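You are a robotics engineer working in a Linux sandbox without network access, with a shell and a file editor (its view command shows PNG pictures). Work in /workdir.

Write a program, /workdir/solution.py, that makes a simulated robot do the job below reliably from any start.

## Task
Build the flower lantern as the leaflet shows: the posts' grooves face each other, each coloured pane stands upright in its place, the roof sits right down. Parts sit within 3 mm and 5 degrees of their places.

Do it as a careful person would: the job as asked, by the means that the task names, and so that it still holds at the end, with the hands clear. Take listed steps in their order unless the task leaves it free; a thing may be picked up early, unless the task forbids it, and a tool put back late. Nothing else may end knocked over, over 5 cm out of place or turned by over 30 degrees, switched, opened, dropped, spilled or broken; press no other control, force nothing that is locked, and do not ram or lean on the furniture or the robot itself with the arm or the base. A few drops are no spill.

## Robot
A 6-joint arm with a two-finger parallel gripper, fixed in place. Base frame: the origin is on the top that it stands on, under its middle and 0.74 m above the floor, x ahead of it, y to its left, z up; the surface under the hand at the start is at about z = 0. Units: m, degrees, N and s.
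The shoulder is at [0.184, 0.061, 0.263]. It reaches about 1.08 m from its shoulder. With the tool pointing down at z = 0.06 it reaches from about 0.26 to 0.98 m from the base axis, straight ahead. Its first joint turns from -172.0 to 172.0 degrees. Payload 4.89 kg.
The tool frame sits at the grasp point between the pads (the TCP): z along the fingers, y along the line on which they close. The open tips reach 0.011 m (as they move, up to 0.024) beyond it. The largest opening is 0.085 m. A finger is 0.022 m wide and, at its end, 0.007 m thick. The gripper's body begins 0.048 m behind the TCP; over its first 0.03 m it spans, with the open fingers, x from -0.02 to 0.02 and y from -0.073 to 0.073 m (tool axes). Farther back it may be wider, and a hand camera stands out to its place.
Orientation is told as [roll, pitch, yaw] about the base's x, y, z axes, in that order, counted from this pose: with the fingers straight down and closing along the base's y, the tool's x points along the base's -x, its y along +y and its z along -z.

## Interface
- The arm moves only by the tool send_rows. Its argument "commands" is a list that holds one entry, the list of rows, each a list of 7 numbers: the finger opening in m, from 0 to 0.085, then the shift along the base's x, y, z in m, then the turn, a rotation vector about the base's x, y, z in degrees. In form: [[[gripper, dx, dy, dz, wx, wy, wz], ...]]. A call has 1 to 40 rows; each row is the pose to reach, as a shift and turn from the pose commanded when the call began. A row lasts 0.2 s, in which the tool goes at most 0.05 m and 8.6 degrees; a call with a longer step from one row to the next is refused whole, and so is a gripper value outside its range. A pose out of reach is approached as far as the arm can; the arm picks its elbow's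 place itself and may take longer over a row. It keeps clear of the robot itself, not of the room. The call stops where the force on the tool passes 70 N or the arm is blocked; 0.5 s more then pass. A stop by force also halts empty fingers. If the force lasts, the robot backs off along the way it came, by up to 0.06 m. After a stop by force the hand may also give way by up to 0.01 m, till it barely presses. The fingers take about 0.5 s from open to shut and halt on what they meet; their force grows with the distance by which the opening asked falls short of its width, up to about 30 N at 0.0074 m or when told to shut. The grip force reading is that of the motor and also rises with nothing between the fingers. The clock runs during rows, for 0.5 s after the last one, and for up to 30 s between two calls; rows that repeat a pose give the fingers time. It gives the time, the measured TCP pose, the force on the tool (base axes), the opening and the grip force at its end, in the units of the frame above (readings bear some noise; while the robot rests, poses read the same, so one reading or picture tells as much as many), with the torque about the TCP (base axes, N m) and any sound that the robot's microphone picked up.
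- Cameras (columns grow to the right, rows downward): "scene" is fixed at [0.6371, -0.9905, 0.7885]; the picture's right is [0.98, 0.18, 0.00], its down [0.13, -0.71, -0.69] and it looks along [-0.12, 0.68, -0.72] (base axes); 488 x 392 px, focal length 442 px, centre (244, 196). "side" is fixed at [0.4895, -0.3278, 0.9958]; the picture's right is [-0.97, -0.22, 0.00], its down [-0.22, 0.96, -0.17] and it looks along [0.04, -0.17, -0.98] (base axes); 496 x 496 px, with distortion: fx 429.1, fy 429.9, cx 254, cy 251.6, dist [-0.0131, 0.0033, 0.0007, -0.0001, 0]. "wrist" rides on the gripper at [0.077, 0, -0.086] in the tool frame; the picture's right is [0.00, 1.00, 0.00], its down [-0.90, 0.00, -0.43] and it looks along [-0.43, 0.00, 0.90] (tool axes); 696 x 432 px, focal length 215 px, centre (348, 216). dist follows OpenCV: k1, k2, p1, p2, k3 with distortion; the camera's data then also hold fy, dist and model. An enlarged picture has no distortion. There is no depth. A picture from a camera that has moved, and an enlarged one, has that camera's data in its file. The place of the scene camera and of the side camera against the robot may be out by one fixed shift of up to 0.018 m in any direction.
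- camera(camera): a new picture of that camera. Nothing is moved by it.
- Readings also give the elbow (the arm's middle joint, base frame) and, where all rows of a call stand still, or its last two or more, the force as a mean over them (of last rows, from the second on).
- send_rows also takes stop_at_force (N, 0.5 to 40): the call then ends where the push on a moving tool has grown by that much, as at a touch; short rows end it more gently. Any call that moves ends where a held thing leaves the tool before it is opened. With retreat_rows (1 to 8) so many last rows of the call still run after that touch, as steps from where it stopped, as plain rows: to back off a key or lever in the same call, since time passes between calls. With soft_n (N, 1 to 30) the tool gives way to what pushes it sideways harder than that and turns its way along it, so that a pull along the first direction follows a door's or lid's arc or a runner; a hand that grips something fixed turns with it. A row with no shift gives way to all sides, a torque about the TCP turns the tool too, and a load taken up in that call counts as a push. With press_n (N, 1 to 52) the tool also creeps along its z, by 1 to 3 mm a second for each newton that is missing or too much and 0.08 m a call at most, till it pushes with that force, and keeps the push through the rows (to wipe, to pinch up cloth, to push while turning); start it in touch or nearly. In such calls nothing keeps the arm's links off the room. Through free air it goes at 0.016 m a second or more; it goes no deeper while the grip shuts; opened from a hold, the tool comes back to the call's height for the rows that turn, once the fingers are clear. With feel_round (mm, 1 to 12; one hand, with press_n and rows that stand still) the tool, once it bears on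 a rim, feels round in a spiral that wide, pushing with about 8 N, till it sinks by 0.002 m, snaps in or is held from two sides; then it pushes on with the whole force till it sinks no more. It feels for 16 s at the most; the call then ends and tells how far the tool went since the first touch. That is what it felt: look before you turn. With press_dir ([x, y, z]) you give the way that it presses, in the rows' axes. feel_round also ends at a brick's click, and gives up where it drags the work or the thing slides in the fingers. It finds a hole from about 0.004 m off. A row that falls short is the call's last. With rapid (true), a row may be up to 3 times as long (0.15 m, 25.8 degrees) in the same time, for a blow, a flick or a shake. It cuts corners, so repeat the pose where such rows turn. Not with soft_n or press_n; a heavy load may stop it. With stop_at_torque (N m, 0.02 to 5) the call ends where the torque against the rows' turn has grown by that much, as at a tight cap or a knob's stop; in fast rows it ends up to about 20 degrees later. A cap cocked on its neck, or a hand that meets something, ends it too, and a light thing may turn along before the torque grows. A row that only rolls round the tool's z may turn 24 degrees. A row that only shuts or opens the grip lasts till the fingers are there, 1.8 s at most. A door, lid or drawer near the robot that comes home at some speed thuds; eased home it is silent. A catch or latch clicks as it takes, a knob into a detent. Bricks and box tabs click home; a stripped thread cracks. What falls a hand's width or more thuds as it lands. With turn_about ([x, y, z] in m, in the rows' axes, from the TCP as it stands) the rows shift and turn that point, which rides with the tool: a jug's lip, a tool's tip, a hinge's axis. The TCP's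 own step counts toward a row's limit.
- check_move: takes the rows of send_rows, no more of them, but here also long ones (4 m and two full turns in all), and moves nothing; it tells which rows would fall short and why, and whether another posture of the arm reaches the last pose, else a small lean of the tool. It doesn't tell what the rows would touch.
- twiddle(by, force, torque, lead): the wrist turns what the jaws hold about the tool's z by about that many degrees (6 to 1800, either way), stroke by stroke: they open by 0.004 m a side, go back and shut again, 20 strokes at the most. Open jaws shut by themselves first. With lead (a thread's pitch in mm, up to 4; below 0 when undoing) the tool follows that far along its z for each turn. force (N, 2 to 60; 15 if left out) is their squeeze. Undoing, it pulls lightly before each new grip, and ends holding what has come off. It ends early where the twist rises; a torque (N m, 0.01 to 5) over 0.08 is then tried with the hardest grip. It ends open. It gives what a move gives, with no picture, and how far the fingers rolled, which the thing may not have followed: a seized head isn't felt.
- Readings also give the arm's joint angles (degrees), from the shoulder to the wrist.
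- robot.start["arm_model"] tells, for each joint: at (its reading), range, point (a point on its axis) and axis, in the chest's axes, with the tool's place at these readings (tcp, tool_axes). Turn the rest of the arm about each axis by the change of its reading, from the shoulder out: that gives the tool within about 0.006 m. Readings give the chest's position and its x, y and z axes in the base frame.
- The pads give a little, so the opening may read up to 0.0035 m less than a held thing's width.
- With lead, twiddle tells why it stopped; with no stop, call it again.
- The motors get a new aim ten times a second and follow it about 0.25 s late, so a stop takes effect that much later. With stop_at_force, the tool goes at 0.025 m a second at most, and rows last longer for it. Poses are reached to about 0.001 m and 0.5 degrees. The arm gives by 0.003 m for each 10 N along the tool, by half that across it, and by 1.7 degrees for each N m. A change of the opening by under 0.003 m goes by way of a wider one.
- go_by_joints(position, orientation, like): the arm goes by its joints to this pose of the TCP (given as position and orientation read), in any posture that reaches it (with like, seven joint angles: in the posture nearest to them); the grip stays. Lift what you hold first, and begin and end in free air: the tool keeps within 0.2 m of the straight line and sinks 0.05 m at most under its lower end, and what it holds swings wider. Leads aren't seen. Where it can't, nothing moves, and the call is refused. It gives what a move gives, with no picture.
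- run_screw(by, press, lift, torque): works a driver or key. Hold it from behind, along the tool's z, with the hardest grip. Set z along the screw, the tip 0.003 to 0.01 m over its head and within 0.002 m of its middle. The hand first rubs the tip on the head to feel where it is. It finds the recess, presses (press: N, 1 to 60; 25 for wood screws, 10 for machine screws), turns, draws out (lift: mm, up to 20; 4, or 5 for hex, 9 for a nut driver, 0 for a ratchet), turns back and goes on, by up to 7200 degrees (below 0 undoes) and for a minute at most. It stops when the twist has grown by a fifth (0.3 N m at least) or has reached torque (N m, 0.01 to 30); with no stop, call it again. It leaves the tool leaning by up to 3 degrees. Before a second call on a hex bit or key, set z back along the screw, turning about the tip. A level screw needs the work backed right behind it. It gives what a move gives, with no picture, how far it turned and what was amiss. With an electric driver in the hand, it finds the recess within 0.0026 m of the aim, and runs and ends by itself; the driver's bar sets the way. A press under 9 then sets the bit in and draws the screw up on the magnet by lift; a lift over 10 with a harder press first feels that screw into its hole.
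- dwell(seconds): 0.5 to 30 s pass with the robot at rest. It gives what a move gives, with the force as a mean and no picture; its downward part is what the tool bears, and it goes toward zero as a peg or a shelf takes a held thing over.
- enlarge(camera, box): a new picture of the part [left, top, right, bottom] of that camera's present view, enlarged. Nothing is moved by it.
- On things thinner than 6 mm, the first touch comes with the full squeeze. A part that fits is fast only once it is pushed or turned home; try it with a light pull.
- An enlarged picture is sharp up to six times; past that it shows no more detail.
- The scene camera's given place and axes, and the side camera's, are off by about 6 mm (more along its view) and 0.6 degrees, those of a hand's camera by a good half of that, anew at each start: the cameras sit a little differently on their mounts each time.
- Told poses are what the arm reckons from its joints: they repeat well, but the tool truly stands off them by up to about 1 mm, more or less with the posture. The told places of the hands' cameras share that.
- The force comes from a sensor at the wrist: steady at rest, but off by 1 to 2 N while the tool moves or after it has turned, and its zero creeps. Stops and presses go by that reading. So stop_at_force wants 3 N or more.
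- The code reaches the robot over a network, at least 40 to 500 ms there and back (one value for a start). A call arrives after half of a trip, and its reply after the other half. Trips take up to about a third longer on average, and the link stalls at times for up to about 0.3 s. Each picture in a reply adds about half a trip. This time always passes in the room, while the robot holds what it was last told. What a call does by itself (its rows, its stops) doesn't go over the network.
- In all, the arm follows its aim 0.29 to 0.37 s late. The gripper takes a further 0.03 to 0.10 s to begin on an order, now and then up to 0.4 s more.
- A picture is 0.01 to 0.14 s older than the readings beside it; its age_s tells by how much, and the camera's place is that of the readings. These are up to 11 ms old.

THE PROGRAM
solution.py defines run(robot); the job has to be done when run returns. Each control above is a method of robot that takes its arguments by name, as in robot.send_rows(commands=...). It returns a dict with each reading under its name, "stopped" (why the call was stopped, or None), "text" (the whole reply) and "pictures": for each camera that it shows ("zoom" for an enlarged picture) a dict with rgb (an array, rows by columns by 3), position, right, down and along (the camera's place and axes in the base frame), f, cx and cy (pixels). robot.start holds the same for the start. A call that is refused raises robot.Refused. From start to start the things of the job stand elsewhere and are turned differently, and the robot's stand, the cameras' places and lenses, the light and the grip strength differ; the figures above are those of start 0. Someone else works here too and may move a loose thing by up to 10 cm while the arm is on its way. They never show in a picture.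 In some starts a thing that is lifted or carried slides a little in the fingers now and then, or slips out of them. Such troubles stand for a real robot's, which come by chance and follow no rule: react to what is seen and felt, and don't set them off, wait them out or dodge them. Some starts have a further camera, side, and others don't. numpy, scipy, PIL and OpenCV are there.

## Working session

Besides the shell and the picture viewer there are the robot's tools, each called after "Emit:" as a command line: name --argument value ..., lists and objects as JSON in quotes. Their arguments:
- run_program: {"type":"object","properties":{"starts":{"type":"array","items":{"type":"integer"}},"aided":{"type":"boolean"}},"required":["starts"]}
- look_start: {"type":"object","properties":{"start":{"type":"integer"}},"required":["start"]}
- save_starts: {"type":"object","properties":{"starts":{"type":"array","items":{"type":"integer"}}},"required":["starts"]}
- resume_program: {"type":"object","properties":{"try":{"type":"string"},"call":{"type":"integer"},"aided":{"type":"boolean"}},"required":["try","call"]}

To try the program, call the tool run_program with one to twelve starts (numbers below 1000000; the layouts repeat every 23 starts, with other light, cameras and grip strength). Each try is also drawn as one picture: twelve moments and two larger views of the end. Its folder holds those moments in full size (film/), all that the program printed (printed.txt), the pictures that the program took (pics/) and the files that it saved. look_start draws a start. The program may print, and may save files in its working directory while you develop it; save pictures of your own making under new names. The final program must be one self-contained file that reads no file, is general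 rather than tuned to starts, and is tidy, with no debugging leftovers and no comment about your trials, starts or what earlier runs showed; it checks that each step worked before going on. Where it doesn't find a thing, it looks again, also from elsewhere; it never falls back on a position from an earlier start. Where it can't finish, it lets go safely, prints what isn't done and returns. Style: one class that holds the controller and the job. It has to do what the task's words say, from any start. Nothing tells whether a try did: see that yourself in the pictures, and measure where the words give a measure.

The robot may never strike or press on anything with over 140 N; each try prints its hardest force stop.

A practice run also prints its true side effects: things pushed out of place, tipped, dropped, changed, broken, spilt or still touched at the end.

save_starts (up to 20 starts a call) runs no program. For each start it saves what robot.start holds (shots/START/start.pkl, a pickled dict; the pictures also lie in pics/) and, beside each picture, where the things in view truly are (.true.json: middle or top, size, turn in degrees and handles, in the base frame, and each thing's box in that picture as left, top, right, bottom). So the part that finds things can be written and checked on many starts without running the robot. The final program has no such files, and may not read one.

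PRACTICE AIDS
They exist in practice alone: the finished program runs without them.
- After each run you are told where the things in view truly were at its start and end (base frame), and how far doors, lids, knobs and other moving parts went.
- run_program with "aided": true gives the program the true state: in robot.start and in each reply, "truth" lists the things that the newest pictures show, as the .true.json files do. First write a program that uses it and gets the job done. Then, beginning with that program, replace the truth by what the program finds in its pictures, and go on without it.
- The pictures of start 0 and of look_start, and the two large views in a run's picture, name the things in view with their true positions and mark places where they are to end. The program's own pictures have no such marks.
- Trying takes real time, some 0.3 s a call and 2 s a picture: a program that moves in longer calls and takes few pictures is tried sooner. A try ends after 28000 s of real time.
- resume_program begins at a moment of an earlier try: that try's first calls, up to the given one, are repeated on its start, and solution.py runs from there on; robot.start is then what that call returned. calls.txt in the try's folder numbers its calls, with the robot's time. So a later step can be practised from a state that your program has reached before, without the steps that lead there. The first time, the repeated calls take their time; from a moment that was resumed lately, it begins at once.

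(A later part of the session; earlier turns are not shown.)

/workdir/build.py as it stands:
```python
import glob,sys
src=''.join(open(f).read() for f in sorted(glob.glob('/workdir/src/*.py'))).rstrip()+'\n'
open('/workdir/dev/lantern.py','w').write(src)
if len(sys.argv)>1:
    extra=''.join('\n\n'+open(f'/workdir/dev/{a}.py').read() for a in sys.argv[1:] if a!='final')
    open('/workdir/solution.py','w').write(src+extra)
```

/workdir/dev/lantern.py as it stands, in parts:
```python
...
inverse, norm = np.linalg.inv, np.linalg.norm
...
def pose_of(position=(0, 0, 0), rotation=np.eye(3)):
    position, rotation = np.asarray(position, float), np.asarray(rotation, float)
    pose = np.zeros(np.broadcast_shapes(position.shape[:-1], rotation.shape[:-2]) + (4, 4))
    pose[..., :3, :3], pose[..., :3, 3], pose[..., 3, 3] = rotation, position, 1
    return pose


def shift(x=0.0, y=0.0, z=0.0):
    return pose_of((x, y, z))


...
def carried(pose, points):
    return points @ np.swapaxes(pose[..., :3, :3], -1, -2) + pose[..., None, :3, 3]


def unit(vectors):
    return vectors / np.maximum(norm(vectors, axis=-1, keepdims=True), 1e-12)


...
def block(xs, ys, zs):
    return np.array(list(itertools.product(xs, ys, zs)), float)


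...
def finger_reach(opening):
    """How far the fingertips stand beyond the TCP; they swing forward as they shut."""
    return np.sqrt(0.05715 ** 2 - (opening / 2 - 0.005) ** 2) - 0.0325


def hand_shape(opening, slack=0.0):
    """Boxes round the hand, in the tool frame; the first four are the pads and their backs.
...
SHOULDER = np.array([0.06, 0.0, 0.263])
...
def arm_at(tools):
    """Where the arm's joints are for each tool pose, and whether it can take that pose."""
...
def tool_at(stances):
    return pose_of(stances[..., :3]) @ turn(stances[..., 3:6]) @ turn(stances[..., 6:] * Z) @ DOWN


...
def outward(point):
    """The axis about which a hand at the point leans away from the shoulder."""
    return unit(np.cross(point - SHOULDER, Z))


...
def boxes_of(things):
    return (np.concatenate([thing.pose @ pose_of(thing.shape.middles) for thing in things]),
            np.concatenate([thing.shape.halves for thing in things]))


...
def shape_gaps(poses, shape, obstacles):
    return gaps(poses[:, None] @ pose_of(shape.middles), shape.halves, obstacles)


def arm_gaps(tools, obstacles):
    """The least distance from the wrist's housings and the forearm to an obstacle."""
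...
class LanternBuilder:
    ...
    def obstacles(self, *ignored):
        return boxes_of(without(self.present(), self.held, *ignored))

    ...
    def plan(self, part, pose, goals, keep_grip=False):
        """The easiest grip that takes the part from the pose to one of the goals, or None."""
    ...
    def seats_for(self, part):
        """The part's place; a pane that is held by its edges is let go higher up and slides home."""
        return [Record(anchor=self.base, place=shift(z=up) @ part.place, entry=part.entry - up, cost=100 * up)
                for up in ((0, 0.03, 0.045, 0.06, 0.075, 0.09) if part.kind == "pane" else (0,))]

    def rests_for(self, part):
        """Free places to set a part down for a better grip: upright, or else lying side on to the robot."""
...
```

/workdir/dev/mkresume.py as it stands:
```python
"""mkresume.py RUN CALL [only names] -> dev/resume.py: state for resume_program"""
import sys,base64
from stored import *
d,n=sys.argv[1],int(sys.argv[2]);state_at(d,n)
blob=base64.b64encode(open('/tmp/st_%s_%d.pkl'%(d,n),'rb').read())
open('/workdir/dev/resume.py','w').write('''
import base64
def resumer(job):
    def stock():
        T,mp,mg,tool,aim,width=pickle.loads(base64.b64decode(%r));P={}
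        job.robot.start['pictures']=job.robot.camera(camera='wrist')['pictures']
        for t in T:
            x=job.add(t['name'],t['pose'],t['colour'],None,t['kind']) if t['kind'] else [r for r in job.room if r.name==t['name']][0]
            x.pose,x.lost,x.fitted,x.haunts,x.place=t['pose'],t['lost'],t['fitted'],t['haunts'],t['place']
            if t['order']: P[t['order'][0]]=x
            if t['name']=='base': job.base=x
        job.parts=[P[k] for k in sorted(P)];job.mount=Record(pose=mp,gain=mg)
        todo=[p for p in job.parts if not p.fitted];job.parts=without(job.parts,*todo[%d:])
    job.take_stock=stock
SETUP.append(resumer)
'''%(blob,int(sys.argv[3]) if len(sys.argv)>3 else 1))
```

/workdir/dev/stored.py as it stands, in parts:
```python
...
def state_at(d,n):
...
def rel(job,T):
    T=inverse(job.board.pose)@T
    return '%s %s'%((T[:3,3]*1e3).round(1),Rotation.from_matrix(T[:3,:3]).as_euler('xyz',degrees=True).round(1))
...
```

```bash
cd /workdir; cat src/50_arm.py; cat src/10_geom.py
```

```text
# ---------------------------------------------------------------- the arm, the hand and its grips

SHOULDER = np.array([0.06, 0.0, 0.263])
UPPER_ARM, FOREARM, SIDE_OFFSET, WRIST_OFFSET, TOOL_LENGTH = 0.425, 0.392, 0.134, 0.1, 0.242
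HAND_CAMERA = shift(0.077, 0.0, -0.086) @ turn(-25.54 * Y) @ turn(90 * Z)
WIDEST = 0.085
WIDEST_SWING = 107  # beyond it the forearm meets the mast on the robot's foot


def arm_at(tools):
    """Where the arm's joints are for each tool pose, and whether it can take that pose."""
    forward = tools[..., :3, 2]
    wrist = tools[..., :3, 3] - TOOL_LENGTH * forward - SHOULDER
    radius = np.maximum(norm(wrist[..., :2], axis=-1), SIDE_OFFSET)
    heading = np.degrees(np.arctan2(wrist[..., 1], wrist[..., 0]) - np.arcsin(SIDE_OFFSET / radius))
    side = turn(heading[..., None] * Z)[..., :3, 1]
    link = unit(np.cross(side, forward))
    end = wrist + WRIST_OFFSET * link - SIDE_OFFSET * side
    span = norm(end, axis=-1, keepdims=True)
    bend = np.arccos(np.clip((UPPER_ARM ** 2 + span ** 2 - FOREARM ** 2) / (2 * UPPER_ARM * span), -1, 1))
    elbow = UPPER_ARM / span * (np.cos(bend) * end + np.sin(bend) * np.cross(end, side))
    able = ((span[..., 0] < UPPER_ARM + FOREARM - 0.006) & (radius > 0.28) & (np.abs(heading) < WIDEST_SWING)
            & (np.abs((side * forward).sum(-1)) < 0.93))
    twist = np.degrees(np.arctan2((tools[..., :3, 1] * link).sum(-1), (tools[..., :3, 0] * link).sum(-1)))
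    return Record(able=able, span=span[..., 0], heading=heading, twist=twist, side=side, link=link,
                  wrist=wrist + SHOULDER, end=end + SHOULDER, elbow=elbow + SHOULDER)


def stance_of(tool):
    """A tool pose as position, lean (a turn vector) and yaw, the yaw being one that the last joint can have."""
    lean = unit(np.cross(-Z, tool[:3, 2])) * np.degrees(np.arccos(np.clip(-tool[2, 2], -1, 1)))
    level, arm = turn(-lean) @ tool @ DOWN, arm_at(tool)
    about = arm.heading + arm.twist
    yaw = (np.degrees(np.arctan2(level[1, 0], level[0, 0])) - about + 180) % 360 - 180 + about
    return np.r_[tool[:3, 3], lean, yaw]


def tool_at(stances):
    return pose_of(stances[..., :3]) @ turn(stances[..., 3:6]) @ turn(stances[..., 6:] * Z) @ DOWN


def route(start, end, step=0.035, swing=7.5):
    """Tool poses from the start to the end, no more than the step and the swing apart."""
    first, last = stance_of(start), stance_of(end)
    change = last - first
    count = int(max(norm(change[:3]) / step, (norm(change[3:6]) + abs(change[6])) / swing)) + 1
    return tool_at(np.linspace(first, last, count + 1)[1:])


def outward(point):
    """The axis about which a hand at the point leans away from the shoulder."""
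    return unit(np.cross(point - SHOULDER, Z))


def within_reach(tool):
    """The pose, leant away from the shoulder by as little as lets the arm reach it."""
    leans = np.outer(np.arange(46), outward(tool[:3, 3]))
    options = pose_of(tool[:3, 3], turn(leans)[:, :3, :3] @ tool[:3, :3])
    return options[arm_at(options).able.argmax()]


def boxes_of(things):
    return (np.concatenate([thing.pose @ pose_of(thing.shape.middles) for thing in things]),
            np.concatenate([thing.shape.halves for thing in things]))


def gaps(frames, halves, obstacles, enough=0.04):
    """For boxes (poses by boxes), the distance to the nearest obstacle along a separating axis."""
    poses, sizes = obstacles
    back = inverse(poses)
    middles = np.moveaxis(carried(back, frames[..., :3, 3].reshape(-1, 3)), 0, 1).reshape(*frames.shape[:2], -1, 3)
    rough = norm(np.maximum(np.abs(middles) - sizes, 0), axis=-1) - norm(halves, axis=1)[:, None]
    case, box, obstacle = np.nonzero(rough < enough)
    own = np.swapaxes(back[obstacle, :3, :3] @ frames[case, box, :3, :3], 1, 2)
    axes = np.concatenate([np.broadcast_to(np.eye(3), own.shape), own,
                           unit(np.cross(own[:, :, None], np.eye(3)).reshape(-1, 9, 3) + 1e-6)], axis=1)
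    apart = (np.abs(axes @ middles[case, box, obstacle, :, None]) - np.abs(axes) @ sizes[obstacle, :, None]
             - np.abs(axes @ np.swapaxes(own, 1, 2)) @ halves[box, :, None])
    least = np.full(frames.shape[:2], enough)
    np.minimum.at(least, (case, box), apart.max((1, 2), initial=-1))
    return least


def shape_gaps(poses, shape, obstacles):
    return gaps(poses[:, None] @ pose_of(shape.middles), shape.halves, obstacles)


def arm_gaps(tools, obstacles):
    """The least distance from the wrist's housings and the forearm to an obstacle."""
    arm = arm_at(tools)
    links = [(arm.wrist + 0.05 * arm.link, arm.link), (arm.end + 0.06 * arm.side, arm.link),
             ((arm.end + arm.elbow) / 2, unit(arm.end - arm.elbow))]
    frames = [pose_of(middle, np.stack([way, arm.side, np.cross(way, arm.side)], -1)) for middle, way in links]
    halves = np.array([[0.1, 0.045, 0.06], [0.045, 0.125, 0.045], [FOREARM / 2, 0.045, 0.045]])
    return gaps(np.stack(frames, 1), halves, obstacles).min(1)


def way_out(tools):
    """The most upward direction in which open fingers slide off what is between them."""
    closing = tools[..., :3, 1]
    return unit(Z - closing[..., 2:] * closing - 1e-3 * tools[..., :3, 2])


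def grips_of(*families):
    """Tool poses in a part's frame, with their widths and costs.

    A family gives the width, the turns of the part that look alike to the hand, tool poses on its
    surface where the fingers go in, how deep they go with the cost of that, and their leans."""
    found = []
    for width, alike, entries, depths, leans in families:
        for entry, (depth, cost), lean in itertools.product(entries, depths.items(), {*leans, *(-a for a in leans)}):
            ahead = (depth / 2 - 11 * abs(np.sin(np.radians(lean)))) * MM / np.cos(np.radians(lean))
            tool = entry @ shift(z=depth * MM / 2) @ turn(lean * Y) @ shift(z=ahead - finger_reach(width))
            found += [(same @ tool @ roll, width, cost) for same, roll in itertools.product(alike, turns_of(2))]
    poses, widths, costs = map(np.array, zip(*found))
    _, distinct = np.unique(np.rint(poses / MM).astype(int), axis=0, return_index=True)
    return Record(poses=poses[distinct], widths=widths[distinct], costs=costs[distinct])


SLIGHT, STEEP = (0, 4, 8, 10, 12, 16, 20, 30, 45), (0, 15, 30, 45, 60)
FROM_X, FROM_Y = turn(-90 * Y), turn(90 * Z) @ turn(-90 * Y)
ALONG_POST = [shift(0.008, 0, z) @ FROM_X for z in np.arange(-4, 5) * 0.013]
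ACROSS_PANE = [shift(0, 0.0015, z) @ FROM_Y for z in np.arange(-4, 5) * 0.01]
ROUND_PANE = ([shift(x, 0, 0.0545) @ DOWN for x in (-0.028, -0.014, 0.014, 0.028)]
              + [shift(0.039, 0, z) @ FROM_X for z in np.arange(-3, 4) * 0.014]
              + [shift(x, 0, -0.0545) for x in (-0.028, 0, 0.028)])
ROOF_RIM = [shift(0.061, y, -0.007) @ FROM_X @ turn(90 * Z) for y in (-0.022, 0, 0.022)]

CANDLE_GRIPS = grips_of(
    (0.038, turns_of(72), [shift(z=0.015) @ DOWN], {21: 0, 15: 2, 11: 4}, SLIGHT),
    (0.038, turns_of(24), [shift(0.019, 0, z) @ FROM_X for z in (0.004, 0.01)], {33: 1, 26: 1.5}, STEEP),
    (0.038, turns_of(24), [shift(z=-0.015)], {21: 2}, STEEP))
POST_GRIPS = grips_of(
    (0.016, turns_of(4), [shift(z=0.0675) @ DOWN], {36: 0, 24: 1}, SLIGHT),
    (0.016, turns_of(4), ALONG_POST, {14.5: 1, 10: 2.5}, STEEP),
    (0.016, turns_of(4), [shift(z=-0.0675)], {24: 2}, STEEP))
PANE_GRIPS = grips_of(
    (0.003, turns_of(2), [shift(z=0.0545) @ DOWN], {34: 0, 22: 1}, SLIGHT),
    (0.003, turns_of(2), ROUND_PANE, {28: 1.5, 16: 2.5}, STEEP),
    (0.078, turns_of(2), ACROSS_PANE, {14: 2, 9: 2.5}, (0, 10, 20, 30, 40, 50)),
    (0.078, turns_of(2), ACROSS_PANE, {6: 3, 3.4: 3.5}, (0,)))
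ROOF_GRIPS = grips_of(
    (0.025, turns_of(4), [shift(z=0.044) @ DOWN], {20: 0, 15: 1.5}, SLIGHT),
    (0.016, turns_of(4), ROOF_RIM, {9: 4}, (0, 10, 20, 30, 45)))

# For each kind of part: its shape, the turns that leave it the same, the ways it can lie, how far it
# sinks into its place, and its grips.
KINDS = dict(
    base=dict(shape=BASE, same=turns_of(4), rests=tilts(0)),
    candle=dict(shape=CANDLE, same=turns_of(24), rests=tilts(0, 90), entry=0.005, grips=CANDLE_GRIPS),
    post=dict(shape=POST, same=turn(np.outer((0, 180), unit(X + Y))), rests=np.r_[tilts(0), tilts(90) @ turns_of(4)],
              entry=0.016, grips=POST_GRIPS),
    pane=dict(shape=PANE, same=turns_of(2), rests=tilts(0, 90, 90), entry=0.119, grips=PANE_GRIPS),
    roof=dict(shape=ROOF, same=turns_of(4), rests=tilts(0, 20, 139), entry=0.009, grips=ROOF_GRIPS))

"""Builds the flower lantern: candle, four posts, four panes and the roof, in the leaflet's order.

Every thing has a small solid model whose edges are fitted to the hand camera's pictures. Grips are
chosen by testing a model of the hand against those solids. Poses are 4 x 4 matrices in the robot's
base frame; lengths are in metres, except in the drawings of the shapes, which are in millimetres.
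"""
import contextlib
import itertools
from types import SimpleNamespace as Record

import cv2
import numpy as np
from scipy.spatial import ConvexHull
from scipy.spatial.transform import Rotation

MM = 0.001
X, Y, Z = np.eye(3)
inverse, norm = np.linalg.inv, np.linalg.norm


# ---------------------------------------------------------------- poses

def pose_of(position=(0, 0, 0), rotation=np.eye(3)):
    position, rotation = np.asarray(position, float), np.asarray(rotation, float)
    pose = np.zeros(np.broadcast_shapes(position.shape[:-1], rotation.shape[:-2]) + (4, 4))
    pose[..., :3, :3], pose[..., :3, 3], pose[..., 3, 3] = rotation, position, 1
    return pose


def shift(x=0.0, y=0.0, z=0.0):
    return pose_of((x, y, z))


def turn(vector):
    """The turn about a vector by as many degrees as it is long."""
    return pose_of(rotation=Rotation.from_rotvec(vector, degrees=True).as_matrix())


def turn_between(first, second):
    return Rotation.from_matrix(second[..., :3, :3] @ first[:3, :3].T).as_rotvec(degrees=True)


def carried(pose, points):
    return points @ np.swapaxes(pose[..., :3, :3], -1, -2) + pose[..., None, :3, 3]


def unit(vectors):
    return vectors / np.maximum(norm(vectors, axis=-1, keepdims=True), 1e-12)


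def levelled(pose):
    """The pose, set straight if one of its axes is all but vertical, as when a thing rests on something flat."""
    axis = pose[:3, np.abs(pose[2, :3]).argmax()]
    tilt = np.degrees(np.cross(axis, Z)) * np.sign(axis[2])
    return pose_of(pose[:3, 3], (turn(tilt) @ pose)[:3, :3]) if norm(tilt) < 1 else pose


def turns_of(count):
    return turn(np.arange(count)[:, None] * 360 / count * Z)


def tilts(*angles):
    return turn(np.outer(angles, X))


def most_like(poses, model):
    return poses[norm(turn_between(model, poses), axis=1).argmin()]


def doubt(x, y, z, roll, pitch, yaw):
    """Standard deviations of a pose, from millimetres and degrees."""
    return np.r_[np.multiply((x, y, z), MM), np.radians((roll, pitch, yaw))]


DOWN = turn(180 * Y)


# ---------------------------------------------------------------- shapes

def block(xs, ys, zs):
    return np.array(list(itertools.product(xs, ys, zs)), float)


def tower(*levels):
    """Corners of a square solid, from (half width, height) pairs."""
    return np.vstack([block((-half, half), (-half, half), (z,)) for half, z in levels])


def drum(*levels, sides=32):
    """Corners of a round solid, from (radius, height) pairs."""
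    angles = np.arange(sides) * 2 * np.pi / sides
    return np.vstack([np.c_[r * np.cos(angles), r * np.sin(angles), np.full(sides, z)] for r, z in levels])


def loop(corners, normal=Z):
    """A closed line on a face."""
    return [(a, b, normal) for a, b in zip(corners, np.roll(corners, 1, axis=0))]


def shape_of(solids, marks=(), plain=(), boxes=None, fewest=0, inset=4):
    """A model from convex solids, lines drawn on them and further solids whose edges hardly show.

    Each edge is sampled at no less than the fewest points. The thing's colour is read at the inset from
    the first solid's edges. For collisions each solid counts as its bounding box, unless boxes are given."""
    lines, walls = [], []
    for index, corners in enumerate([*solids, *plain]):
        hull = ConvexHull(corners)
        walls.append(np.unique(hull.equations.round(5), axis=0) * [1, 1, 1, MM])
        if index >= len(solids):
            continue
        for face, others in enumerate(hull.neighbors):
            for other in others[others > face]:
                left, right = hull.equations[[face, other], :3]
                if left @ right < 0.9999:
                    a, b = corners[np.intersect1d(hull.simplices[face], hull.simplices[other])]
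                    lines.append((a, b, left, right, len(corners) < 24, index == 0))
    lines += [(np.array(a, float), np.array(b, float), up, up, True, False) for a, b, up in marks]
    rows = []
    for a, b, left, right, sharp, main in lines:
        length = norm(b - a)
        count = max(round(np.sqrt(3 * length) if sharp and main or length > 20 else length / 3 + 0.3), fewest)
        rows += [[*(a + (b - a) * (k + 0.5) / count), *unit(b - a), *left, *right, sharp, main]
                 for k in range(count)]
    rows = np.array(rows).reshape(-1, 14)
    main = rows[:, 13] > 0
    inward = [*solids, *plain][0].mean(0) - rows[main, :3]
    bounds = np.array([[s.min(0), s.max(0)] for s in boxes or [*solids, *plain]]) * MM
    return Record(points=rows[:, :3] * MM, along=rows[:, 3:6], left=rows[:, 6:9], right=rows[:, 9:12],
                  sharp=rows[:, 12] > 0, main=main, skin=(rows[main, :3] + np.clip(inward, -inset, inset)) * MM,
                  lines=np.array([line[:2] for line in lines]) * MM, walls=walls,
                  solids=[s * MM for s in [*solids, *plain]],
                  middles=bounds.mean(1), halves=(bounds[:, 1] - bounds[:, 0]) / 2)
```

```bash
cd /workdir; cat src/20_shapes.py src/30_vision.py
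```

```text
def corners_of(*things):
    return np.vstack([carried(thing.pose, thing.shape.points) for thing in things])


def without(things, *some):
    return [thing for thing in things if not any(thing is other for other in some)]


def post_shape():
    """Grooves lie in the +x and +y faces; both ends are chamfered."""
    marks = []
    for face, lip in ((X, 1.8 * Y), (Y, 1.8 * X)):
        marks += [(8 * face + side - 65.5 * Z, 8 * face + side + 65.5 * Z, face) for side in (lip, -lip)]
        marks += [(3 * face - lip + 67.5 * end, 3 * face + lip + 67.5 * end, end) for end in (Z, -Z)]
    return shape_of([tower((6, -67.5), (8, -65.5), (8, 65.5), (6, 67.5))], marks)


def roof_shape():
    """A plate with a low pyramid and a knob on top, and four sockets underneath."""
    marks = loop(tower((52, 0))[[0, 1, 3, 2]])
    for middle in tower((43, -15)):
        marks += loop(middle + tower((8.7, 0))[[0, 1, 3, 2]], -Z)
    steps = [tower((half, -15), (half, z)) for half, z in ((61, 0), (52, 8), (38, 16), (25, 23), (12.4, 44))]
    knob = drum((12.4, 27), (12.4, 40), (11.2, 42.8), (8.4, 44))
    return shape_of([steps[0], knob], marks, [tower((52, 0), (12, 24))], steps)


def finger_reach(opening):
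    """How far the fingertips stand beyond the TCP; they swing forward as they shut."""
    return np.sqrt(0.05715 ** 2 - (opening / 2 - 0.005) ** 2) - 0.0325


def hand_shape(opening, slack=0.0):
    """Boxes round the hand, in the tool frame; the first four are the pads and their backs.

    With slack, they also cover each finger's opening by that much more."""
    h, t, s = opening / 2 / MM, finger_reach(opening) / MM, slack / MM
    boxes = []
    for half, inner, outer, back, front in ((11, h, h + 7.5, t - 38, t), (8, h + 7, h + 14, t - 45, t - 7),
                                            (14, h, h + 33, t - 62, t - 42)):
        boxes += [((-half, inner, back), (half, outer + s, front)), ((-half, -outer - s, back), (half, -inner, front))]
    wide = 64 + 0.29 * (h + s)
    boxes += [((-20, -wide, -75 - 0.55 * h), (20, wide, -46)), ((-24, -44, -108), (24, 44, -72)),
              ((-40, -40, -190), (40, 40, -103)), ((-57, -18, -125), (-30, 18, -85)),
              ((38, -16, -132), (75, 16, -103)), ((64, -17, -122), (101, 17, -84))]
    low, high = np.array(boxes).transpose(1, 0, 2) * MM
    walls = [np.c_[np.r_[np.eye(3), -np.eye(3)], np.r_[-b, a] - MM] for a, b in zip(low[:8], high[:8])]
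    return Record(middles=(low + high) / 2, halves=(high - low) / 2, walls=walls)


# The board's frame: x from the posts' stand to the panes' rack, y toward the rail and the leaflet.
BOARD = shape_of([block((-299, 299), (-149, 149), (0, 9))], boxes=[block((-299, 299), (-149, 149), (-30, 9))])
FITTINGS = shape_of([block((155, 255), (-120, 85), (9, 31.5)), block((-259, -151), (-111.5, -3.5), (9, 31.5)),
                     block((-299, 299), (140, 148), (9, 32))])
TABLE = shape_of([block((-2000, 2000), (-2000, 2000), (-500, 0))])
WALL = shape_of([block((-2000, 2000), (380, 900), (0, 2000))])
LEAFLET = shape_of([block((-270, 300), (0, 335), (-200, 0))])
LEAFLET_PLACE = shift(0, 0.17, 0) @ turn(54 * X)
BASE = shape_of([tower((60.9, -24), (60.9, -1.4))], loop(drum((19.9, 5))) + loop(drum((23, 5))),
                [tower((66, -34), (66, -22)), tower((60, -2), (60, 0))],
                [tower((half, -34), (half, z)) for half, z in ((66, -22), (61, 0), (23, 5))])
CANDLE = shape_of([drum((17.6, -15), (18.5, -14.6), (19, -13.7), (19, 13), (18.4, 14.3), (17.1, 14.8)),
                   drum((1.5, 15), (4.3, 20.5), (0.9, 32), sides=12)])
POST = post_shape()
PANE = shape_of([block((-39, 39), (-1.5, 1.5), (-54.5, 54.5))], inset=9)
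HELD_PANE = shape_of([PANE.solids[0] / MM], fewest=18)  # seen edge on, its short edges tell the most
ROOF = roof_shape()

STAND_SOCKETS = [shift(x, y, 0.0795) for x in (-0.175, -0.235) for y in (-0.09, -0.025)]
RACK_SLOTS = [shift(0.205, y, 0.0665) for y in (-0.1, -0.045, 0.01, 0.065)]
FREE_SPOTS = [(0.06, 0.07, 0.009), (-0.02, 0.075, 0.009), (0.11, -0.1, 0.009), (-0.1, -0.23, 0), (0.06, -0.23, 0)]
SEARCH_AREAS = np.array([(0, -0.05, 0), (0, -0.3, 0), (-0.27, -0.1, 0), (0.27, -0.1, 0), (-0.3, 0.15, 0),
                         (0, 0.08, 0), (0.3, -0.33, 0), (-0.25, -0.33, 0), (0.33, 0.08, 0)])

# The leaflet's design, in the frame of the base's top.
CANDLE_PLACE = shift(z=0.015)
POST_PLACES = [turn(angle * Z) @ shift(-0.043, -0.043, 0.0515) for angle in (90, 180, 0, -90)]
PANE_PLACES = {colour: turn(angle * Z) @ shift(0, 0.043, 0.0545)
               for colour, angle in (("green", 0), ("blue", 90), ("yellow", -90), ("pink", 180))}
ROOF_PLACE = shift(z=0.1253)

# Ranges of hue and saturation, and the least brightness, once the table is made grey.
COLOURS = dict(wood=(20, 37, 0.28, 0.85, 0.12), mat=(130, 170, 0.13, 0.5, 0.1), cream=(28, 70, 0.05, 0.29, 0.48),
               yellow=(39, 66, 0.3, 0.8, 0.25), blue=(190, 240, 0.08, 0.5, 0.25),
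               pink=(322, 364, 0.12, 0.5, 0.3), green=(70, 112, 0.15, 0.5, 0.2))


# ---------------------------------------------------------------- fitting models to pictures

def mount_for(picture):
    """A camera's corrections: none yet for its pose, and the gains that make its dull colours grey."""
    rgb = np.asarray(picture["rgb"], float).reshape(-1, 3)
    red, green, blue = rgb.T
    dull = rgb[(rgb.min(1) > 60) & (rgb.min(1) > 0.62 * rgb.max(1)) & (green ** 2 < 1.25 * red * blue)]
    return Record(pose=np.eye(4), gain=np.median(dull.mean(1, keepdims=True) / dull, 0) if len(dull) else 1.0)


def view_of(picture, mount, screens=()):
    """A picture with its camera. Screens, such as the hand, hide what is behind them."""
    axes = Rotation.from_matrix(np.c_[picture["right"], picture["down"], picture["along"]]).as_matrix()
    return Record(rgb=cv2.GaussianBlur(np.float32(picture["rgb"] * mount.gain), (0, 0), 0.7),
                  told=pose_of(picture["position"], axes), mount=mount, f=picture["f"],
                  centre=np.array([picture["cx"], picture["cy"]]) - 0.5, screens=list(screens))


def eye_of(view):
    return view.told @ view.mount.pose


def project(view, points):
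    eye = eye_of(view)
    local = (points - eye[:3, 3]) @ eye[:3, :3]
    return local[..., :2] / np.maximum(local[..., 2:], 0.005) * view.f + view.centre


def in_picture(view, pixels, margin=3):
    return ((pixels > margin) & (pixels < np.array(view.rgb.shape[1::-1]) - 1 - margin)).all(-1)


def pixels_at(image, pixels):
    flat = pixels.reshape(len(pixels), -1, 2).astype(np.float32)
    values = cv2.remap(image, flat, None, cv2.INTER_LINEAR, borderMode=cv2.BORDER_REPLICATE)
    return values.reshape(pixels.shape[:-1] + image.shape[2:])


def in_sight(view, points, things):
    """Which points are in the picture with none of the things in front of them."""
    free = in_picture(view, project(view, points))
    for thing in [*things, *view.screens]:
        back = inverse(thing.pose)
        eye = (back @ eye_of(view))[:3, 3]
        rays = carried(back, points[free]) - eye
        clear = np.ones(len(rays), bool)
        for walls in thing.shape.walls:
            slope = rays @ walls[:, :3].T + 1e-12
            cut = -(walls[:, :3] @ eye + walls[:, 3] + 0.4 * MM) / slope
            enter = np.where(slope < 0, cut, 0).max(1, initial=0)
            clear &= (enter <= 0) | (enter > np.where(slope > 0, cut, 1).min(1, initial=1))
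        free[free] = clear
    return free


def outline(view, thing, things):
    """Points on those edges of a thing that show in a view, and the edges' directions."""
    shape = thing.shape
    sight = unit((inverse(thing.pose) @ eye_of(view))[:3, 3] - shape.points)
    facing = np.sort([(sight * shape.left).sum(1), (sight * shape.right).sum(1)], axis=0)
    shows = (facing[0] <= 0) & (facing[1] > 0) | shape.sharp & (facing[0] > 0.12)
    points, along = carried(thing.pose, shape.points[shows]), shape.along[shows] @ thing.pose[:3, :3].T
    free = in_sight(view, points, things)
    return points[free], along[free]


def edges_near(view, pixels, across, reach, keep=6):
    """Offsets and strengths of the strongest edges that cross short lines through the pixels."""
    steps = np.arange(-np.ceil(reach.max()) - 2, np.ceil(reach.max()) + 3)
    sideways = np.array([-1.5, 0, 1.5])[:, None] * (across[:, ::-1] * [1, -1])[:, None, None]
    strips = pixels_at(view.rgb, (pixels[:, None] + steps[:, None] * across[:, None])[:, :, None] + sideways)
    profile = strips.mean(2)
    slope = norm(profile[:, 2:] - profile[:, :-2], axis=2) / 2
    skew = norm(strips[:, 2:-2, 2] - strips[:, 2:-2, 0], axis=2) / 3
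    before, here, after = slope[:, :-2], slope[:, 1:-1], slope[:, 2:]
    offset = steps[2:-2] + 0.5 * (before - after) / np.minimum(before - 2 * here + after, -1e-6)
    peak = (here >= before) & (here > after) & (np.abs(steps[2:-2]) <= reach[:, None])
    contrast = np.where(peak, np.maximum(here - 1.5 * skew, 0), 0)
    best = np.argsort(-contrast, axis=1)[:, :keep]
    contrast = np.take_along_axis(contrast, best, 1)
    return np.take_along_axis(offset * peak, best, 1), contrast ** 2 / (contrast ** 2 + 3.0 ** 2)


def freedom(things, spread, pivot=None):
    """Things that a fit may move together about a pivot, with the doubt of their pose in its axes."""
    return Record(things=things, spread=spread, pivot=things[0].pose if pivot is None else pivot,
                  poses=[thing.pose for thing in things], move=np.eye(4))


def edge_evidence(views, subjects, freedoms, things, span):
    """For each visible edge point: nearby image edges, and how its pixel moves with every freedom."""
    parts = []
    for view, thing in itertools.product(views, subjects):
        points, along = outline(view, thing, things)
        if len(points) == 0:
            continue
        eye, pixels = eye_of(view), project(view, points)
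        across = unit(project(view, points + 1e-4 * along) - pixels)[:, ::-1] * [1, -1]
        scale = view.f / ((points - eye[:3, 3]) @ eye[:3, 2])
        pull = scale[:, None] * np.c_[across, -(across * (pixels - view.centre)).sum(1) / view.f] @ eye[:3, :3].T
        slopes = []
        for free in freedoms:
            sign, pivot = any(thing is other for other in free.things), free.move @ free.pivot
            if free.things[0] is view.mount:
                sign, pivot = -1, eye
            twist = np.cross(points - pivot[:3, 3], pull)
            slopes.append(sign * np.c_[pull @ pivot[:3, :3], twist @ pivot[:3, :3]] * free.spread)
        slopes, blur = np.hstack(slopes), np.hypot(0.7, 0.25 * MM * scale)
        reach = np.minimum(span * norm(slopes, axis=1) + 3 * blur, 80)
        parts.append((slopes, blur, *edges_near(view, pixels, across, reach)))
    return [np.concatenate(column) for column in zip(*parts)]


def fit(views, subjects, freedoms, things, tries=40):
    """Moves the freedoms until the subjects' edges lie on edges of the pictures.

    Gives the share of the subjects' visible edge points that found one."""
    random, state = np.random.default_rng(0), np.zeros(6 * len(freedoms))
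    for width, count in ((1.0, tries), (0.3, tries // 4 + 1), (0.05, 1)):
        evidence = edge_evidence(views, subjects, freedoms, things, 3 * width)
        if not evidence:
            return 0.0
        slopes, blur, offsets, strengths = evidence
        steps = width * random.normal(size=(count, len(state))) * (np.arange(count) > 0)[:, None]
        for share in (0.5, 0.35, 0.25, 0.15, 0.1, 0.05, 0, 0, 0):
            loose = np.maximum(blur, share * width * norm(slopes, axis=1))
            misses = offsets - (steps @ slopes.T)[..., None]
            votes = strengths * np.exp(-0.5 * np.minimum((misses / loose[:, None]) ** 2, 50))
            trust = 1 / (votes.sum(2) + 0.15) / loose ** 2
            stiffness = (slopes.T * (votes.sum(2) * trust)[:, None]) @ slopes + 3 * np.eye(len(state))
            force = ((votes * misses).sum(2) * trust) @ slopes - 3 * (state + steps)
            steps = steps + np.linalg.solve(stiffness, force[..., None])[..., 0]
        best = np.argmax(votes.max(2).sum(1) - 1.5 * ((state + steps) ** 2).sum(1))
        state = state + steps[best]
        for free, change in zip(freedoms, state.reshape(-1, 6)):
            change = change * free.spread
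            free.move = free.pivot @ shift(*change[:3]) @ turn(np.degrees(change[3:])) @ inverse(free.pivot)
            for thing, pose in zip(free.things, free.poses):
                thing.pose = free.move @ pose
    return votes[best].max(1).sum() / (len(slopes) + 5)
```

```bash
cd /workdir; cat src/40_search.py
```

```text
# ---------------------------------------------------------------- finding things

def tinted(rgb, colour):
    """Which pixels have the named colour."""
    hue, saturation, value = cv2.split(cv2.cvtColor(np.float32(rgb / 255), cv2.COLOR_RGB2HSV))
    first, last, palest, deepest, darkest = COLOURS[colour]
    match = ((hue - first) % 360 < last - first) & (saturation > palest) & (saturation < deepest) & (value > darkest)
    return match | (colour == "cream") & (value > 0.93) & (saturation < 0.1)


def colour_share(views, thing, others):
    """How much of the thing's visible skin has the thing's colour."""
    points = carried(thing.pose, thing.shape.skin)
    hits = [tinted(pixels_at(view.rgb, project(view, points)[:, None]), thing.colour)[in_sight(view, points, others)]
            for view in views]
    return np.concatenate(hits).sum() / (sum(map(len, hits)) + 5)


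def leaf_height(views, pane, others):
    """The summed heights of the dark leaves in a pane's print; they belong below its middle."""
    spots = block(np.arange(-30, 31), (0,), np.arange(-48, 49)) * MM
    points, total = carried(pane.pose, spots), 0
    for view in views:
        rgb = pixels_at(view.rgb, project(view, points)[:, None])[:, 0]
        leaf = (rgb.max(1) < 0.55 * np.median(rgb.max(1))) & (rgb[:, 1] > 0.97 * rgb.max(1))
        total += spots[leaf & in_sight(view, points, others), 2].sum()
    return total


def find_board(views, cell=0.008):
    """The board's rough pose and how well it matches, from a plan of the table's green and wooden patches."""
    steps = np.arange(-1.1, 1.1, cell)
    plan = np.zeros((len(steps), len(steps), 3), np.float32)
    points = np.stack([*np.meshgrid(steps, steps), np.full(plan.shape[:2], 0.015)], -1)
    for view in views:
        rgb = pixels_at(view.rgb, project(view, points))
        mat, wood = tinted(rgb, "mat"), tinted(rgb, "wood")
        grey = (rgb.min(2) > 70) & (rgb.min(2) > 0.88 * rgb.max(2))
        plan += np.dstack([mat, wood, grey]) * in_sight(view, points.reshape(-1, 3), []).reshape(*plan.shape[:2], 1)
    near = np.arange(-46, 47) * cell
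    patch = np.stack([*np.meshgrid(near, near), np.zeros((len(near), len(near)))], -1)
    best = (-np.inf, None)
    for angle in range(0, 360, 3):
        local = patch[:, :, None] @ turn(angle * Z)[:3, :3]
        board, wider, fittings = ((np.abs(local - shape.middles) < shape.halves + grow)[..., :2].all(3).any(2)
                                  for shape, grow in ((BOARD, 0), (BOARD, 0.03), (FITTINGS, 0)))
        wanted = np.float32(np.dstack([2.0 * (board & ~fittings) - wider, fittings, 0.3 * wider - board]))
        _, score, _, (column, row) = cv2.minMaxLoc(cv2.matchTemplate(plan, wanted, cv2.TM_CCORR))
        if score / board.sum() > best[0]:
            best = score / board.sum(), shift(steps[column] - near[0], steps[row] - near[0]) @ turn(angle * Z)
    return best


def clues(view, thing, others):
    """Pixel distances to the thing's colour, and to edges of eight directions, that the others don't account for."""
    tint = cv2.morphologyEx(np.uint8(tinted(view.rgb, thing.colour)), cv2.MORPH_OPEN, np.ones((2, 2)))
    edges = cv2.Canny(np.uint8(view.rgb.clip(0, 255)), 25, 50, L2gradient=True) & cv2.dilate(tint, np.ones((7, 7)))
    for other in others:
        if other.colour:
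            lines = project(view, carried(other.pose, other.shape.lines))
            cv2.polylines(edges, list(np.int32(lines.round())), False, 0, 3)
        if other.colour == thing.colour:
            for solid in other.shape.solids:
                rim = cv2.convexHull(np.int32(project(view, carried(other.pose, solid)).round()))
                cv2.polylines(cv2.fillConvexPoly(tint, rim, 0), [rim], True, 0, 4)
    dx, dy = cv2.Sobel(view.rgb, -1, 1, 0), cv2.Sobel(view.rgb, -1, 0, 1)
    heading = np.arctan2(-2 * (dx * dy).sum(2), (dy ** 2 - dx ** 2).sum(2)) * 4 / np.pi
    masks = [(edges > 0) & (np.abs((heading - k + 4) % 8 - 4) < 1) for k in range(8)] + [tint > 0]
    distances = np.stack([cv2.distanceTransform(np.uint8(~mask), cv2.DIST_L2, 3) for mask in masks])
    distances[:, [0, -1]] = distances[:, :, [0, -1]] = np.inf
    return distances


def likeness(views, maps, shape, poses, slack):
    """A quick score, from 0 to 1, of many poses at once; slack is the miss in pixels that still counts."""
    pick = np.random.default_rng(0).permutation(len(shape.points))[:90 if shape.sharp.any() else 250]
    points, along, left, right = (np.float32(a[pick].T) for a in (shape.points, shape.along, shape.left, shape.right))
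    skin = np.float32(shape.skin[::len(shape.skin) // 30].T)
    total = np.zeros(len(poses))
    for view, distances in zip(views, maps):
        local = np.float32(inverse(eye_of(view)) @ poses)
        axes, origin = local[:, :3, :3], local[:, :3, 3:]

        def nearness(spots, layer):
            column, row = (np.clip(spots[:, k] / spots[:, 2] * view.f + view.centre[k] + 0.5, 0,
                                   distances.shape[2 - k] - 1).astype(int) for k in (0, 1))
            return np.maximum(1 - distances[layer, row, column] / slack, 0)

        eye = -(axes * origin).sum(1)
        first, second = eye @ left > (points * left).sum(0), eye @ right > (points * right).sum(0)
        shows = (first ^ second) | first & shape.sharp[pick]
        spots, ways = axes @ points + origin, axes @ along
        flat = ways[:, :2] * spots[:, 2:] - spots[:, :2] * ways[:, 2:]
        heading = np.rint(np.arctan2(flat[:, 1], flat[:, 0]) * (8 / np.pi)).astype(int) % 8
        total += 0.65 * (nearness(spots, heading) * shows).sum(1) / (shows.sum(1) + 1)
        total += 0.35 * nearness(axes @ skin + origin, 8).mean(1)
    return total / len(views)


def marked_spots(views, maps, spots, others):
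    """Those spots at which most views show a clue; each is given once more for every view that shows the colour."""
    votes = 0
    for view, distances in zip(views, maps):
        pixels = project(view, spots)
        inside = in_picture(view, pixels)
        column, row = np.int32(pixels.round() * inside[:, None]).T
        votes = votes + (inside & (np.stack([distances.min(0), distances[8]])[:, row, column] < 1.5))
    spots = spots.repeat((votes[0] >= max(2, len(views) - 1)) * (1 + votes[1] ** 2), axis=0)
    return spots[sum(in_sight(view, spots + 0.005 * Z, others) for view in views) >= 2]


def fittest(poses, scores, count):
    """The best poses, counting it against each that many better ones stand near it."""
    order = np.argsort(-scores)[:5 * count]
    places = poses[order, :3, 3]
    crowd = np.tril(norm(places - places[:, None], axis=2) < 0.04).sum(1)
    return poses[order[np.argsort(0.3 * crowd / count - scores[order])[:count]]]


def distinct(poses, shape):
    """The poses without those that all but repeat an earlier one."""
    kept, size = [], norm(shape.points, axis=1).max()
    for pose in poses:
        if all(norm(pose[:3, 3] - other[:3, 3]) + size * norm(np.cross(pose[:3, 2], other[:3, 2])) > 0.008
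               for other in kept):
            kept.append(pose)
    return kept


def leaning_poses(views, maps, shape, pose, random, count=6000):
    """The likeliest ways in which a thing that stood at the pose may now lean about its foot."""
    foot = pose_of([*pose[:2, 3], carried(pose, shape.points)[:, 2].min()])
    poses = foot @ turn(random.normal(0, 12, (count, 3))) @ inverse(foot) @ pose
    poses[:, :3, 3] += random.normal((0, 0, 5), (2, 2, 4), (count, 3)) * MM
    return list(poses[np.argsort(-likeness(views, maps, shape, poses, 4))[:3]])


def likely_poses(views, maps, thing, others, solids, middle, random, count=16000):
    """Distinct poses outside the solids, best first, bred from random ones that touch a marked spot."""
    def merit(some, slack):
        depth = -gaps(some[:, None] @ pose_of(shape.middles[:1]), shape.halves[:1], solids, 0.0)[:, 0]
        return likeness(views, maps, shape, some, slack) - 8 * np.maximum(depth - 0.008, 0)

    shape = thing.shape
    spots = np.c_[middle[:2] + random.uniform(-0.42, 0.42, (600000, 2)), 0.18 * random.random(600000) ** 1.7]
    spots = marked_spots(views, maps, spots, others)
    if len(spots) == 0:
        return []
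    poses = turn(random.uniform(0, 360, (count, 1)) * Z) @ thing.rests[random.integers(len(thing.rests), size=count)]
    poses = turn(random.normal(size=(count, 3)) * random.choice([0, 0, 10, 25, 60], (count, 1))) @ poses
    touching = shape.skin[random.integers(len(shape.skin), size=count)]
    poses[:, :3, 3] = spots[random.integers(len(spots), size=count)] - (poses[:, :3, :3] @ touching[..., None])[..., 0]
    scores = np.concatenate([merit(some, 12) for some in np.array_split(poses, 8)])
    for step, keep in zip(np.geomspace(8, 0.8, 12), np.geomspace(300, 30, 12).astype(int)):
        poses, brood = fittest(poses, scores, keep), 3000 // keep
        moves = random.normal(size=(keep, brood, 6)) * (random.random((keep, brood, 6)) < 0.5) * step * MM
        moves[:, 0] = 0
        moves[..., 3:] /= np.sqrt((shape.skin ** 2).sum(1).mean() - (shape.skin ** 2).mean(0))
        moves = moves.reshape(-1, 6)
        young = poses.repeat(brood, 0) @ pose_of(moves[:, :3]) @ turn(np.degrees(moves[:, 3:]))
        marks = merit(young, 2.5 + step).reshape(keep, brood)
        poses, scores = young[marks.argmax(1) + brood * np.arange(keep)], marks.max(1)
    return distinct(fittest(poses, scores, len(poses)), shape)[:6]
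```

```bash
cd /workdir; cat > /tmp/t2.py <<'E'
from stored import *
import time
for d,n in (('026_start345',356),('026_start347',408)):
    self=job=state_at(d,n)
    part=next(p for p in job.parts if not p.fitted)
    print(d,n,part.name,part.lost,rel(job,part.pose),part.pose[:3,3],norm(part.pose[:2,3]-SHOULDER[:2]))
    halves, hand, ground = part.shape.halves[0], hand_shape(0), (self.board, self.table)
    spots = np.unique(block(*[(-0.75, 0, 0.75)] * 3) * (halves - halves.min()), axis=0) @ part.pose[:3, :3].T
    leans = np.r_[block((-15, 0, 15), (-15, 0, 15), (0,)), np.outer((30, 40, 50, 60), outward(part.pose[:3, 3]))]
    stances = np.array([[*spot, *lean, yaw] for spot in spots for lean in leans for yaw in range(0, 360, 15)])
    top = carried(part.pose, part.shape.middles)[0] + halves.min() * Z
    tools = pose_of(top) @ tool_at(stances) @ shift(z=-finger_reach(0))
    arm, others, goals = arm_at(tools), self.obstacles(part), self.seats_for(part) + self.rests_for(part)
    a=[arm.able , (np.abs(arm.twist) < 155) , (arm_gaps(tools, others) > 0.01), (shape_gaps(tools, hand, boxes_of(ground))[:, 4:].min(1) > 0)]
    print([x.sum() for x in a],np.all(a,0).sum())
    way=-unit((part.pose[:3,3]-SHOULDER)*[1,1,0])
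    for L_ in (0.03,.06,.09,.12,.16,.2,.25):
        p=self.plan(part,pose_of(L_*way)@part.pose,goals); print(L_,p and p.cost, shape_gaps((pose_of(L_*way)@part.pose)[None],part.shape,others).min())
E
time ./p /tmp/t2.py
```

```text
026_start345 356 pink pane False [396.6 -90.8   1.6] [90.   0.1 91.8] [ 0.82 -0.74  0.  ] 1.0555076812408084
[np.int64(504), np.int64(2401), np.int64(2304), np.int64(2443)] 121
0.03 None 1.6889979799583447e-06
0.06 None -0.008988667815701361
0.09 None -0.008989708485138742
0.12 None -0.008990749154576122
0.16 None -0.008990992073547173
0.2 None -0.008988740095555522
0.25 None -0.008985925123065956
026_start347 408 yellow pane False [ 383.9 -136.3    1.6] [-90.   -0.1 -68.1] [ 0.67 -0.86  0.  ] 1.0574873059163656
[np.int64(456), np.int64(2441), np.int64(2064), np.int64(2438)] 42
0.03 None -0.008945130922952054
0.06 None -0.008963424633860517
0.09 None -0.008981718344768979
0.12 None -0.009000012055677442
0.16 None -0.009001637015625882
0.2 None -0.009002046152145867
0.25 None -0.009002557572795847
real	0m2.920s
user	0m2.648s
sys	0m0.248s
```

```bash
cd /workdir; ./p dev/mkresume.py 026_start347 190; python build.py harness resume; grep -n "^#1[89][0-9] " runs/026_start347/log.txt | cut -c1-200 | tail -5; sed -n 188,193p runs/026_start347/calls.txt | cut -c1-150
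```

```text
70:#190 recognise green pane True [50.3 74.6 10.6] [89.9  0.   2.3] [0.72] 
71:#190 plan_from green pane cost 17.5 w 0.078 rooms [10.    5.04] pick [  -0.    0. -133.] to board [-20.   75.   10.5] [90.  0.  0.] lean 0 
72:#192 still_there green pane [50.4 74.5  9.6] [89.9  0.   2.3] [0.84 0.82] 
73:#194 still_there green pane [50.3 74.4  9.3] [89.9  0.   2.3] [0.87 0.84] 
74:#198 pick green pane w 0.0775 grip [ -0.    0.  -11.5] [90.  0. 90.] 
188 298.1 s enlarge
189 300.2 s send_rows
190 300.5 s enlarge
191 307.3 s send_rows
192 307.5 s enlarge
193 311.3 s send_rows
```

Emit:
resume_program --try "026_start347" --call 190

```text
start 347: the program ran to its end; ended at 533 s after 124 calls; force stops 0; side effects: none; picture: runs/027_start347/film.png
truly, at the start (base frame, m): lantern post middle [0.264, -0.393, 0.08], turned 45.0 degrees; lantern post middle [0.307, -0.436, 0.08], turned -45.0 degrees; lantern post middle [0.31, -0.347, 0.08], turned -135.0 degrees; lantern post middle [0.353, -0.39, 0.08], turned 135.0 degrees; pink flower pane middle [0.646, -0.634, 0.067], turned -45.0 degrees; yellow flower pane middle [0.568, -0.711, 0.067], turned -45.0 degrees; green flower pane middle [0.685, -0.595, 0.067], turned -45.0 degrees; blue flower pane middle [0.607, -0.672, 0.067], turned -45.0 degrees; battery candle middle [0.62, -0.476, 0.033], turned -87.0 degrees; lantern roof middle [0.446, -0.346, 0.038], turned -45.0 degrees; lantern base middle [0.455, -0.535, 0.029], turned -45.0 degrees; lantern work board middle [0.494, -0.496, 0.017], turned -45.0 degrees
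truly, at the end (base frame, m): lantern post middle [0.456, -0.595, 0.095], turned 45.0 degrees; lantern post middle [0.395, -0.535, 0.095], turned -45.0 degrees; lantern post middle [0.456, -0.474, 0.095], turned -135.0 degrees; lantern post middle [0.516, -0.535, 0.095], turned 135.0 degrees; pink flower pane middle [0.646, -0.633, 0.067], turned -45.0 degrees; yellow flower pane middle [0.569, -0.711, 0.067], turned -45.0 degrees; green flower pane middle [0.485, -0.504, 0.098], turned 135.0 degrees; blue flower pane middle [0.608, -0.672, 0.067], turned -45.0 degrees; battery candle middle [0.457, -0.535, 0.067], turned -87.0 degrees; lantern roof middle [0.446, -0.346, 0.038], turned -45.0 degrees; lantern base middle [0.456, -0.535, 0.029], turned -45.0 degrees; lantern work board middle [0.494, -0.496, 0.017], turned -45.0 degrees; lantern leaflet middle [0.715, -0.324, 0.133], turned -47.0 degrees
green pane: it slipped out of the fingers
green pane: it slipped out of the fingers
The lantern is built.
cpu 12
```

```bash
cd /workdir; cut -c1-210 runs/027_start347/log.txt
```

```text
#7 recognise green pane True [50.3 74.5 10.6] [89.9  0.   2.3] [0.85] 
#7 plan_move green pane cost 18.3 w 0.078 rooms [10. 10.] pick [  -0.    0. -133.] to board [  60.  -230.     1.5] [90.  0.  0.] lean 0 
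#9 still_there green pane [50.4 74.5  9.4] [89.9  0.   2.3] [0.84 0.83] 
#11 still_there green pane [50.3 74.3  9.1] [89.9  0.   2.3] [0.87 0.88] 
#15 pick green pane w 0.0775 grip [ -0.    0.  -11.5] [90.  0. 90.] 
#18 check_hold 0.88 0.71 grip [  0.2   0.  -13.5] [90.  -0.  89.8] off [-0.6 38.4  0.9] [-0.2 -0.1  0. ] 
#22 check_hold 0.70 0.71 grip [  0.2   0.1 -13.4] [90.  -0.  89.8] off [-0.1 11.7  0.3] [-0.2 -0.1  0. ] 
   #24 stopped in row 5: the force on the tool changed by as much a [] [0.3746, -0.7006, 0.0146] 340.0
#26 put green pane off [-0.4 -0.9  0.4] [-0.2 -0.1 -0.1] 
#32 recognise green pane True [  60.  -230.1    1.6] [89.9  0.  -0. ] [0.87] 
#32 plan_move green pane cost 19.2 w 0.078 rooms [10.   9.5] pick [ 0.  0. 45.] to base [  0.   43.  114.5] [  0.   0. 180.] lean 90 
#35 still_there green pane [  59.8 -230.     0.3] [89.9  0.  -0. ] [0.85 0.84] 
#37 still_there green pane [  59.9 -229.9    0.2] [89.9  0.  -0.1] [0.86 0.86] 
#41 pick green pane w 0.0779 grip [ 40.   -0.  -11.5] [ 90.  -0. -90.] 
#46 check_hold 0.00 0.77 grip [ 40.6   0.9 -14. ] [ 90.4  -0.2 -89.6] off [-1.5 -2.4 98.5] [0.4 0.7 0.2] 
   #49 stopped in row 7: the held thing left the tool; the commande ['heard: thud'] [0.3768, -0.6732, 0.2233] 392.9
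green pane: it slipped out of the fingers
#60 guesses green pane 1 [ -42.8 -254.2    1.2] [  90.1    1.4 -175.9] (3s)
#66 recognise green pane True [ -42.7 -254.3    1.6] [  90.1   -0.  -175.9] [0.78] 
#66 plan_move green pane cost 19.3 w 0.078 rooms [4.35 9.5 ] pick [   0.   -0. -131.] to base [  0.   43.  114.5] [  0.   0. 180.] lean 90 
#69 still_there green pane [ -42.6 -254.7    0.1] [  90.1   -0.  -175.9] [0.9  0.85] 
#71 still_there green pane [ -42.8 -254.9   -0. ] [  90.1   -0.  -175.9] [0.89 0.86] 
#75 pick green pane w 0.0779 grip [ 40.   -0.  -11.5] [ 90.  -0. -90.] 
   #76 stopped in row 22: the held thing left the tool; the command [] [0.4578, -0.5236, 0.3095] 449.9
green pane: it slipped out of the fingers
#87 guesses green pane 1 [  1.2 -99.6  86.2] [-39.1   3.9 -83. ] 
#93 recognise green pane True [  1.3 -99.7  86.1] [-39.    3.9 -83. ] [0.76] 
#93 plan_move green pane cost 9.5 w 0.003 rooms [7.75 7.  ] pick [  13.   38. -121.] to base [ 0.  43.  99.5] [0. 0. 0.] lean 15 
#95 still_there green pane [   1.1 -100.1   86.3] [-39.1   3.9 -83. ] [0.86 0.82] 
#97 still_there green pane [   1.1 -100.1   86.2] [-39.1   3.8 -83. ] [0.71 0.84] 
#101 pick green pane w 0.0027 grip [ 16.6   0.  -59.4] [ 0. 15.  0.] 
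#105 check_hold 0.64 0.81 grip [ 13.9   0.8 -57.9] [ 0. 16.  0.] off [ -2.9   0.5 113.9] [ 0.1  1.  -0.1] 
#110 check_hold 0.84 0.84 grip [ 16.7   0.6 -57.8] [-0. 15.  0.] off [ 2.7 -0.2 85.5] [ 0.1 -1.1 -0.2] 
#117 check_hold 0.56 0.60 grip [ 17.2   1.  -57.8] [ 0.  15.   0.1] off [-0.6  0.3 -4.3] [ 0.1 -1.1 -0.1] 
#119 put green pane off [-0.6  0.3 -4.3] [ 0.1 -1.1 -0.1] 
#123 sits_right green pane True [0.79 0.24] off [ 0.  -0.6  0.8] [ 0.  -0.  -0.1] base [ -0.1 -54.8  42.5] [-0.1  0.   0. ] 
The lantern is built.
cpu 12
```

```bash
cd /workdir; python build.py final; awk 'length>120' solution.py | wc -l; python -m pyflakes solution.py 2>&1 | head; wc solution.py; tail -5 solution.py
```

```text
0
python3.13: No module named pyflakes
 1298  8479 70550 solution.py
        self.withdraw()


def run(robot):
    LanternBuilder(robot).build()
```

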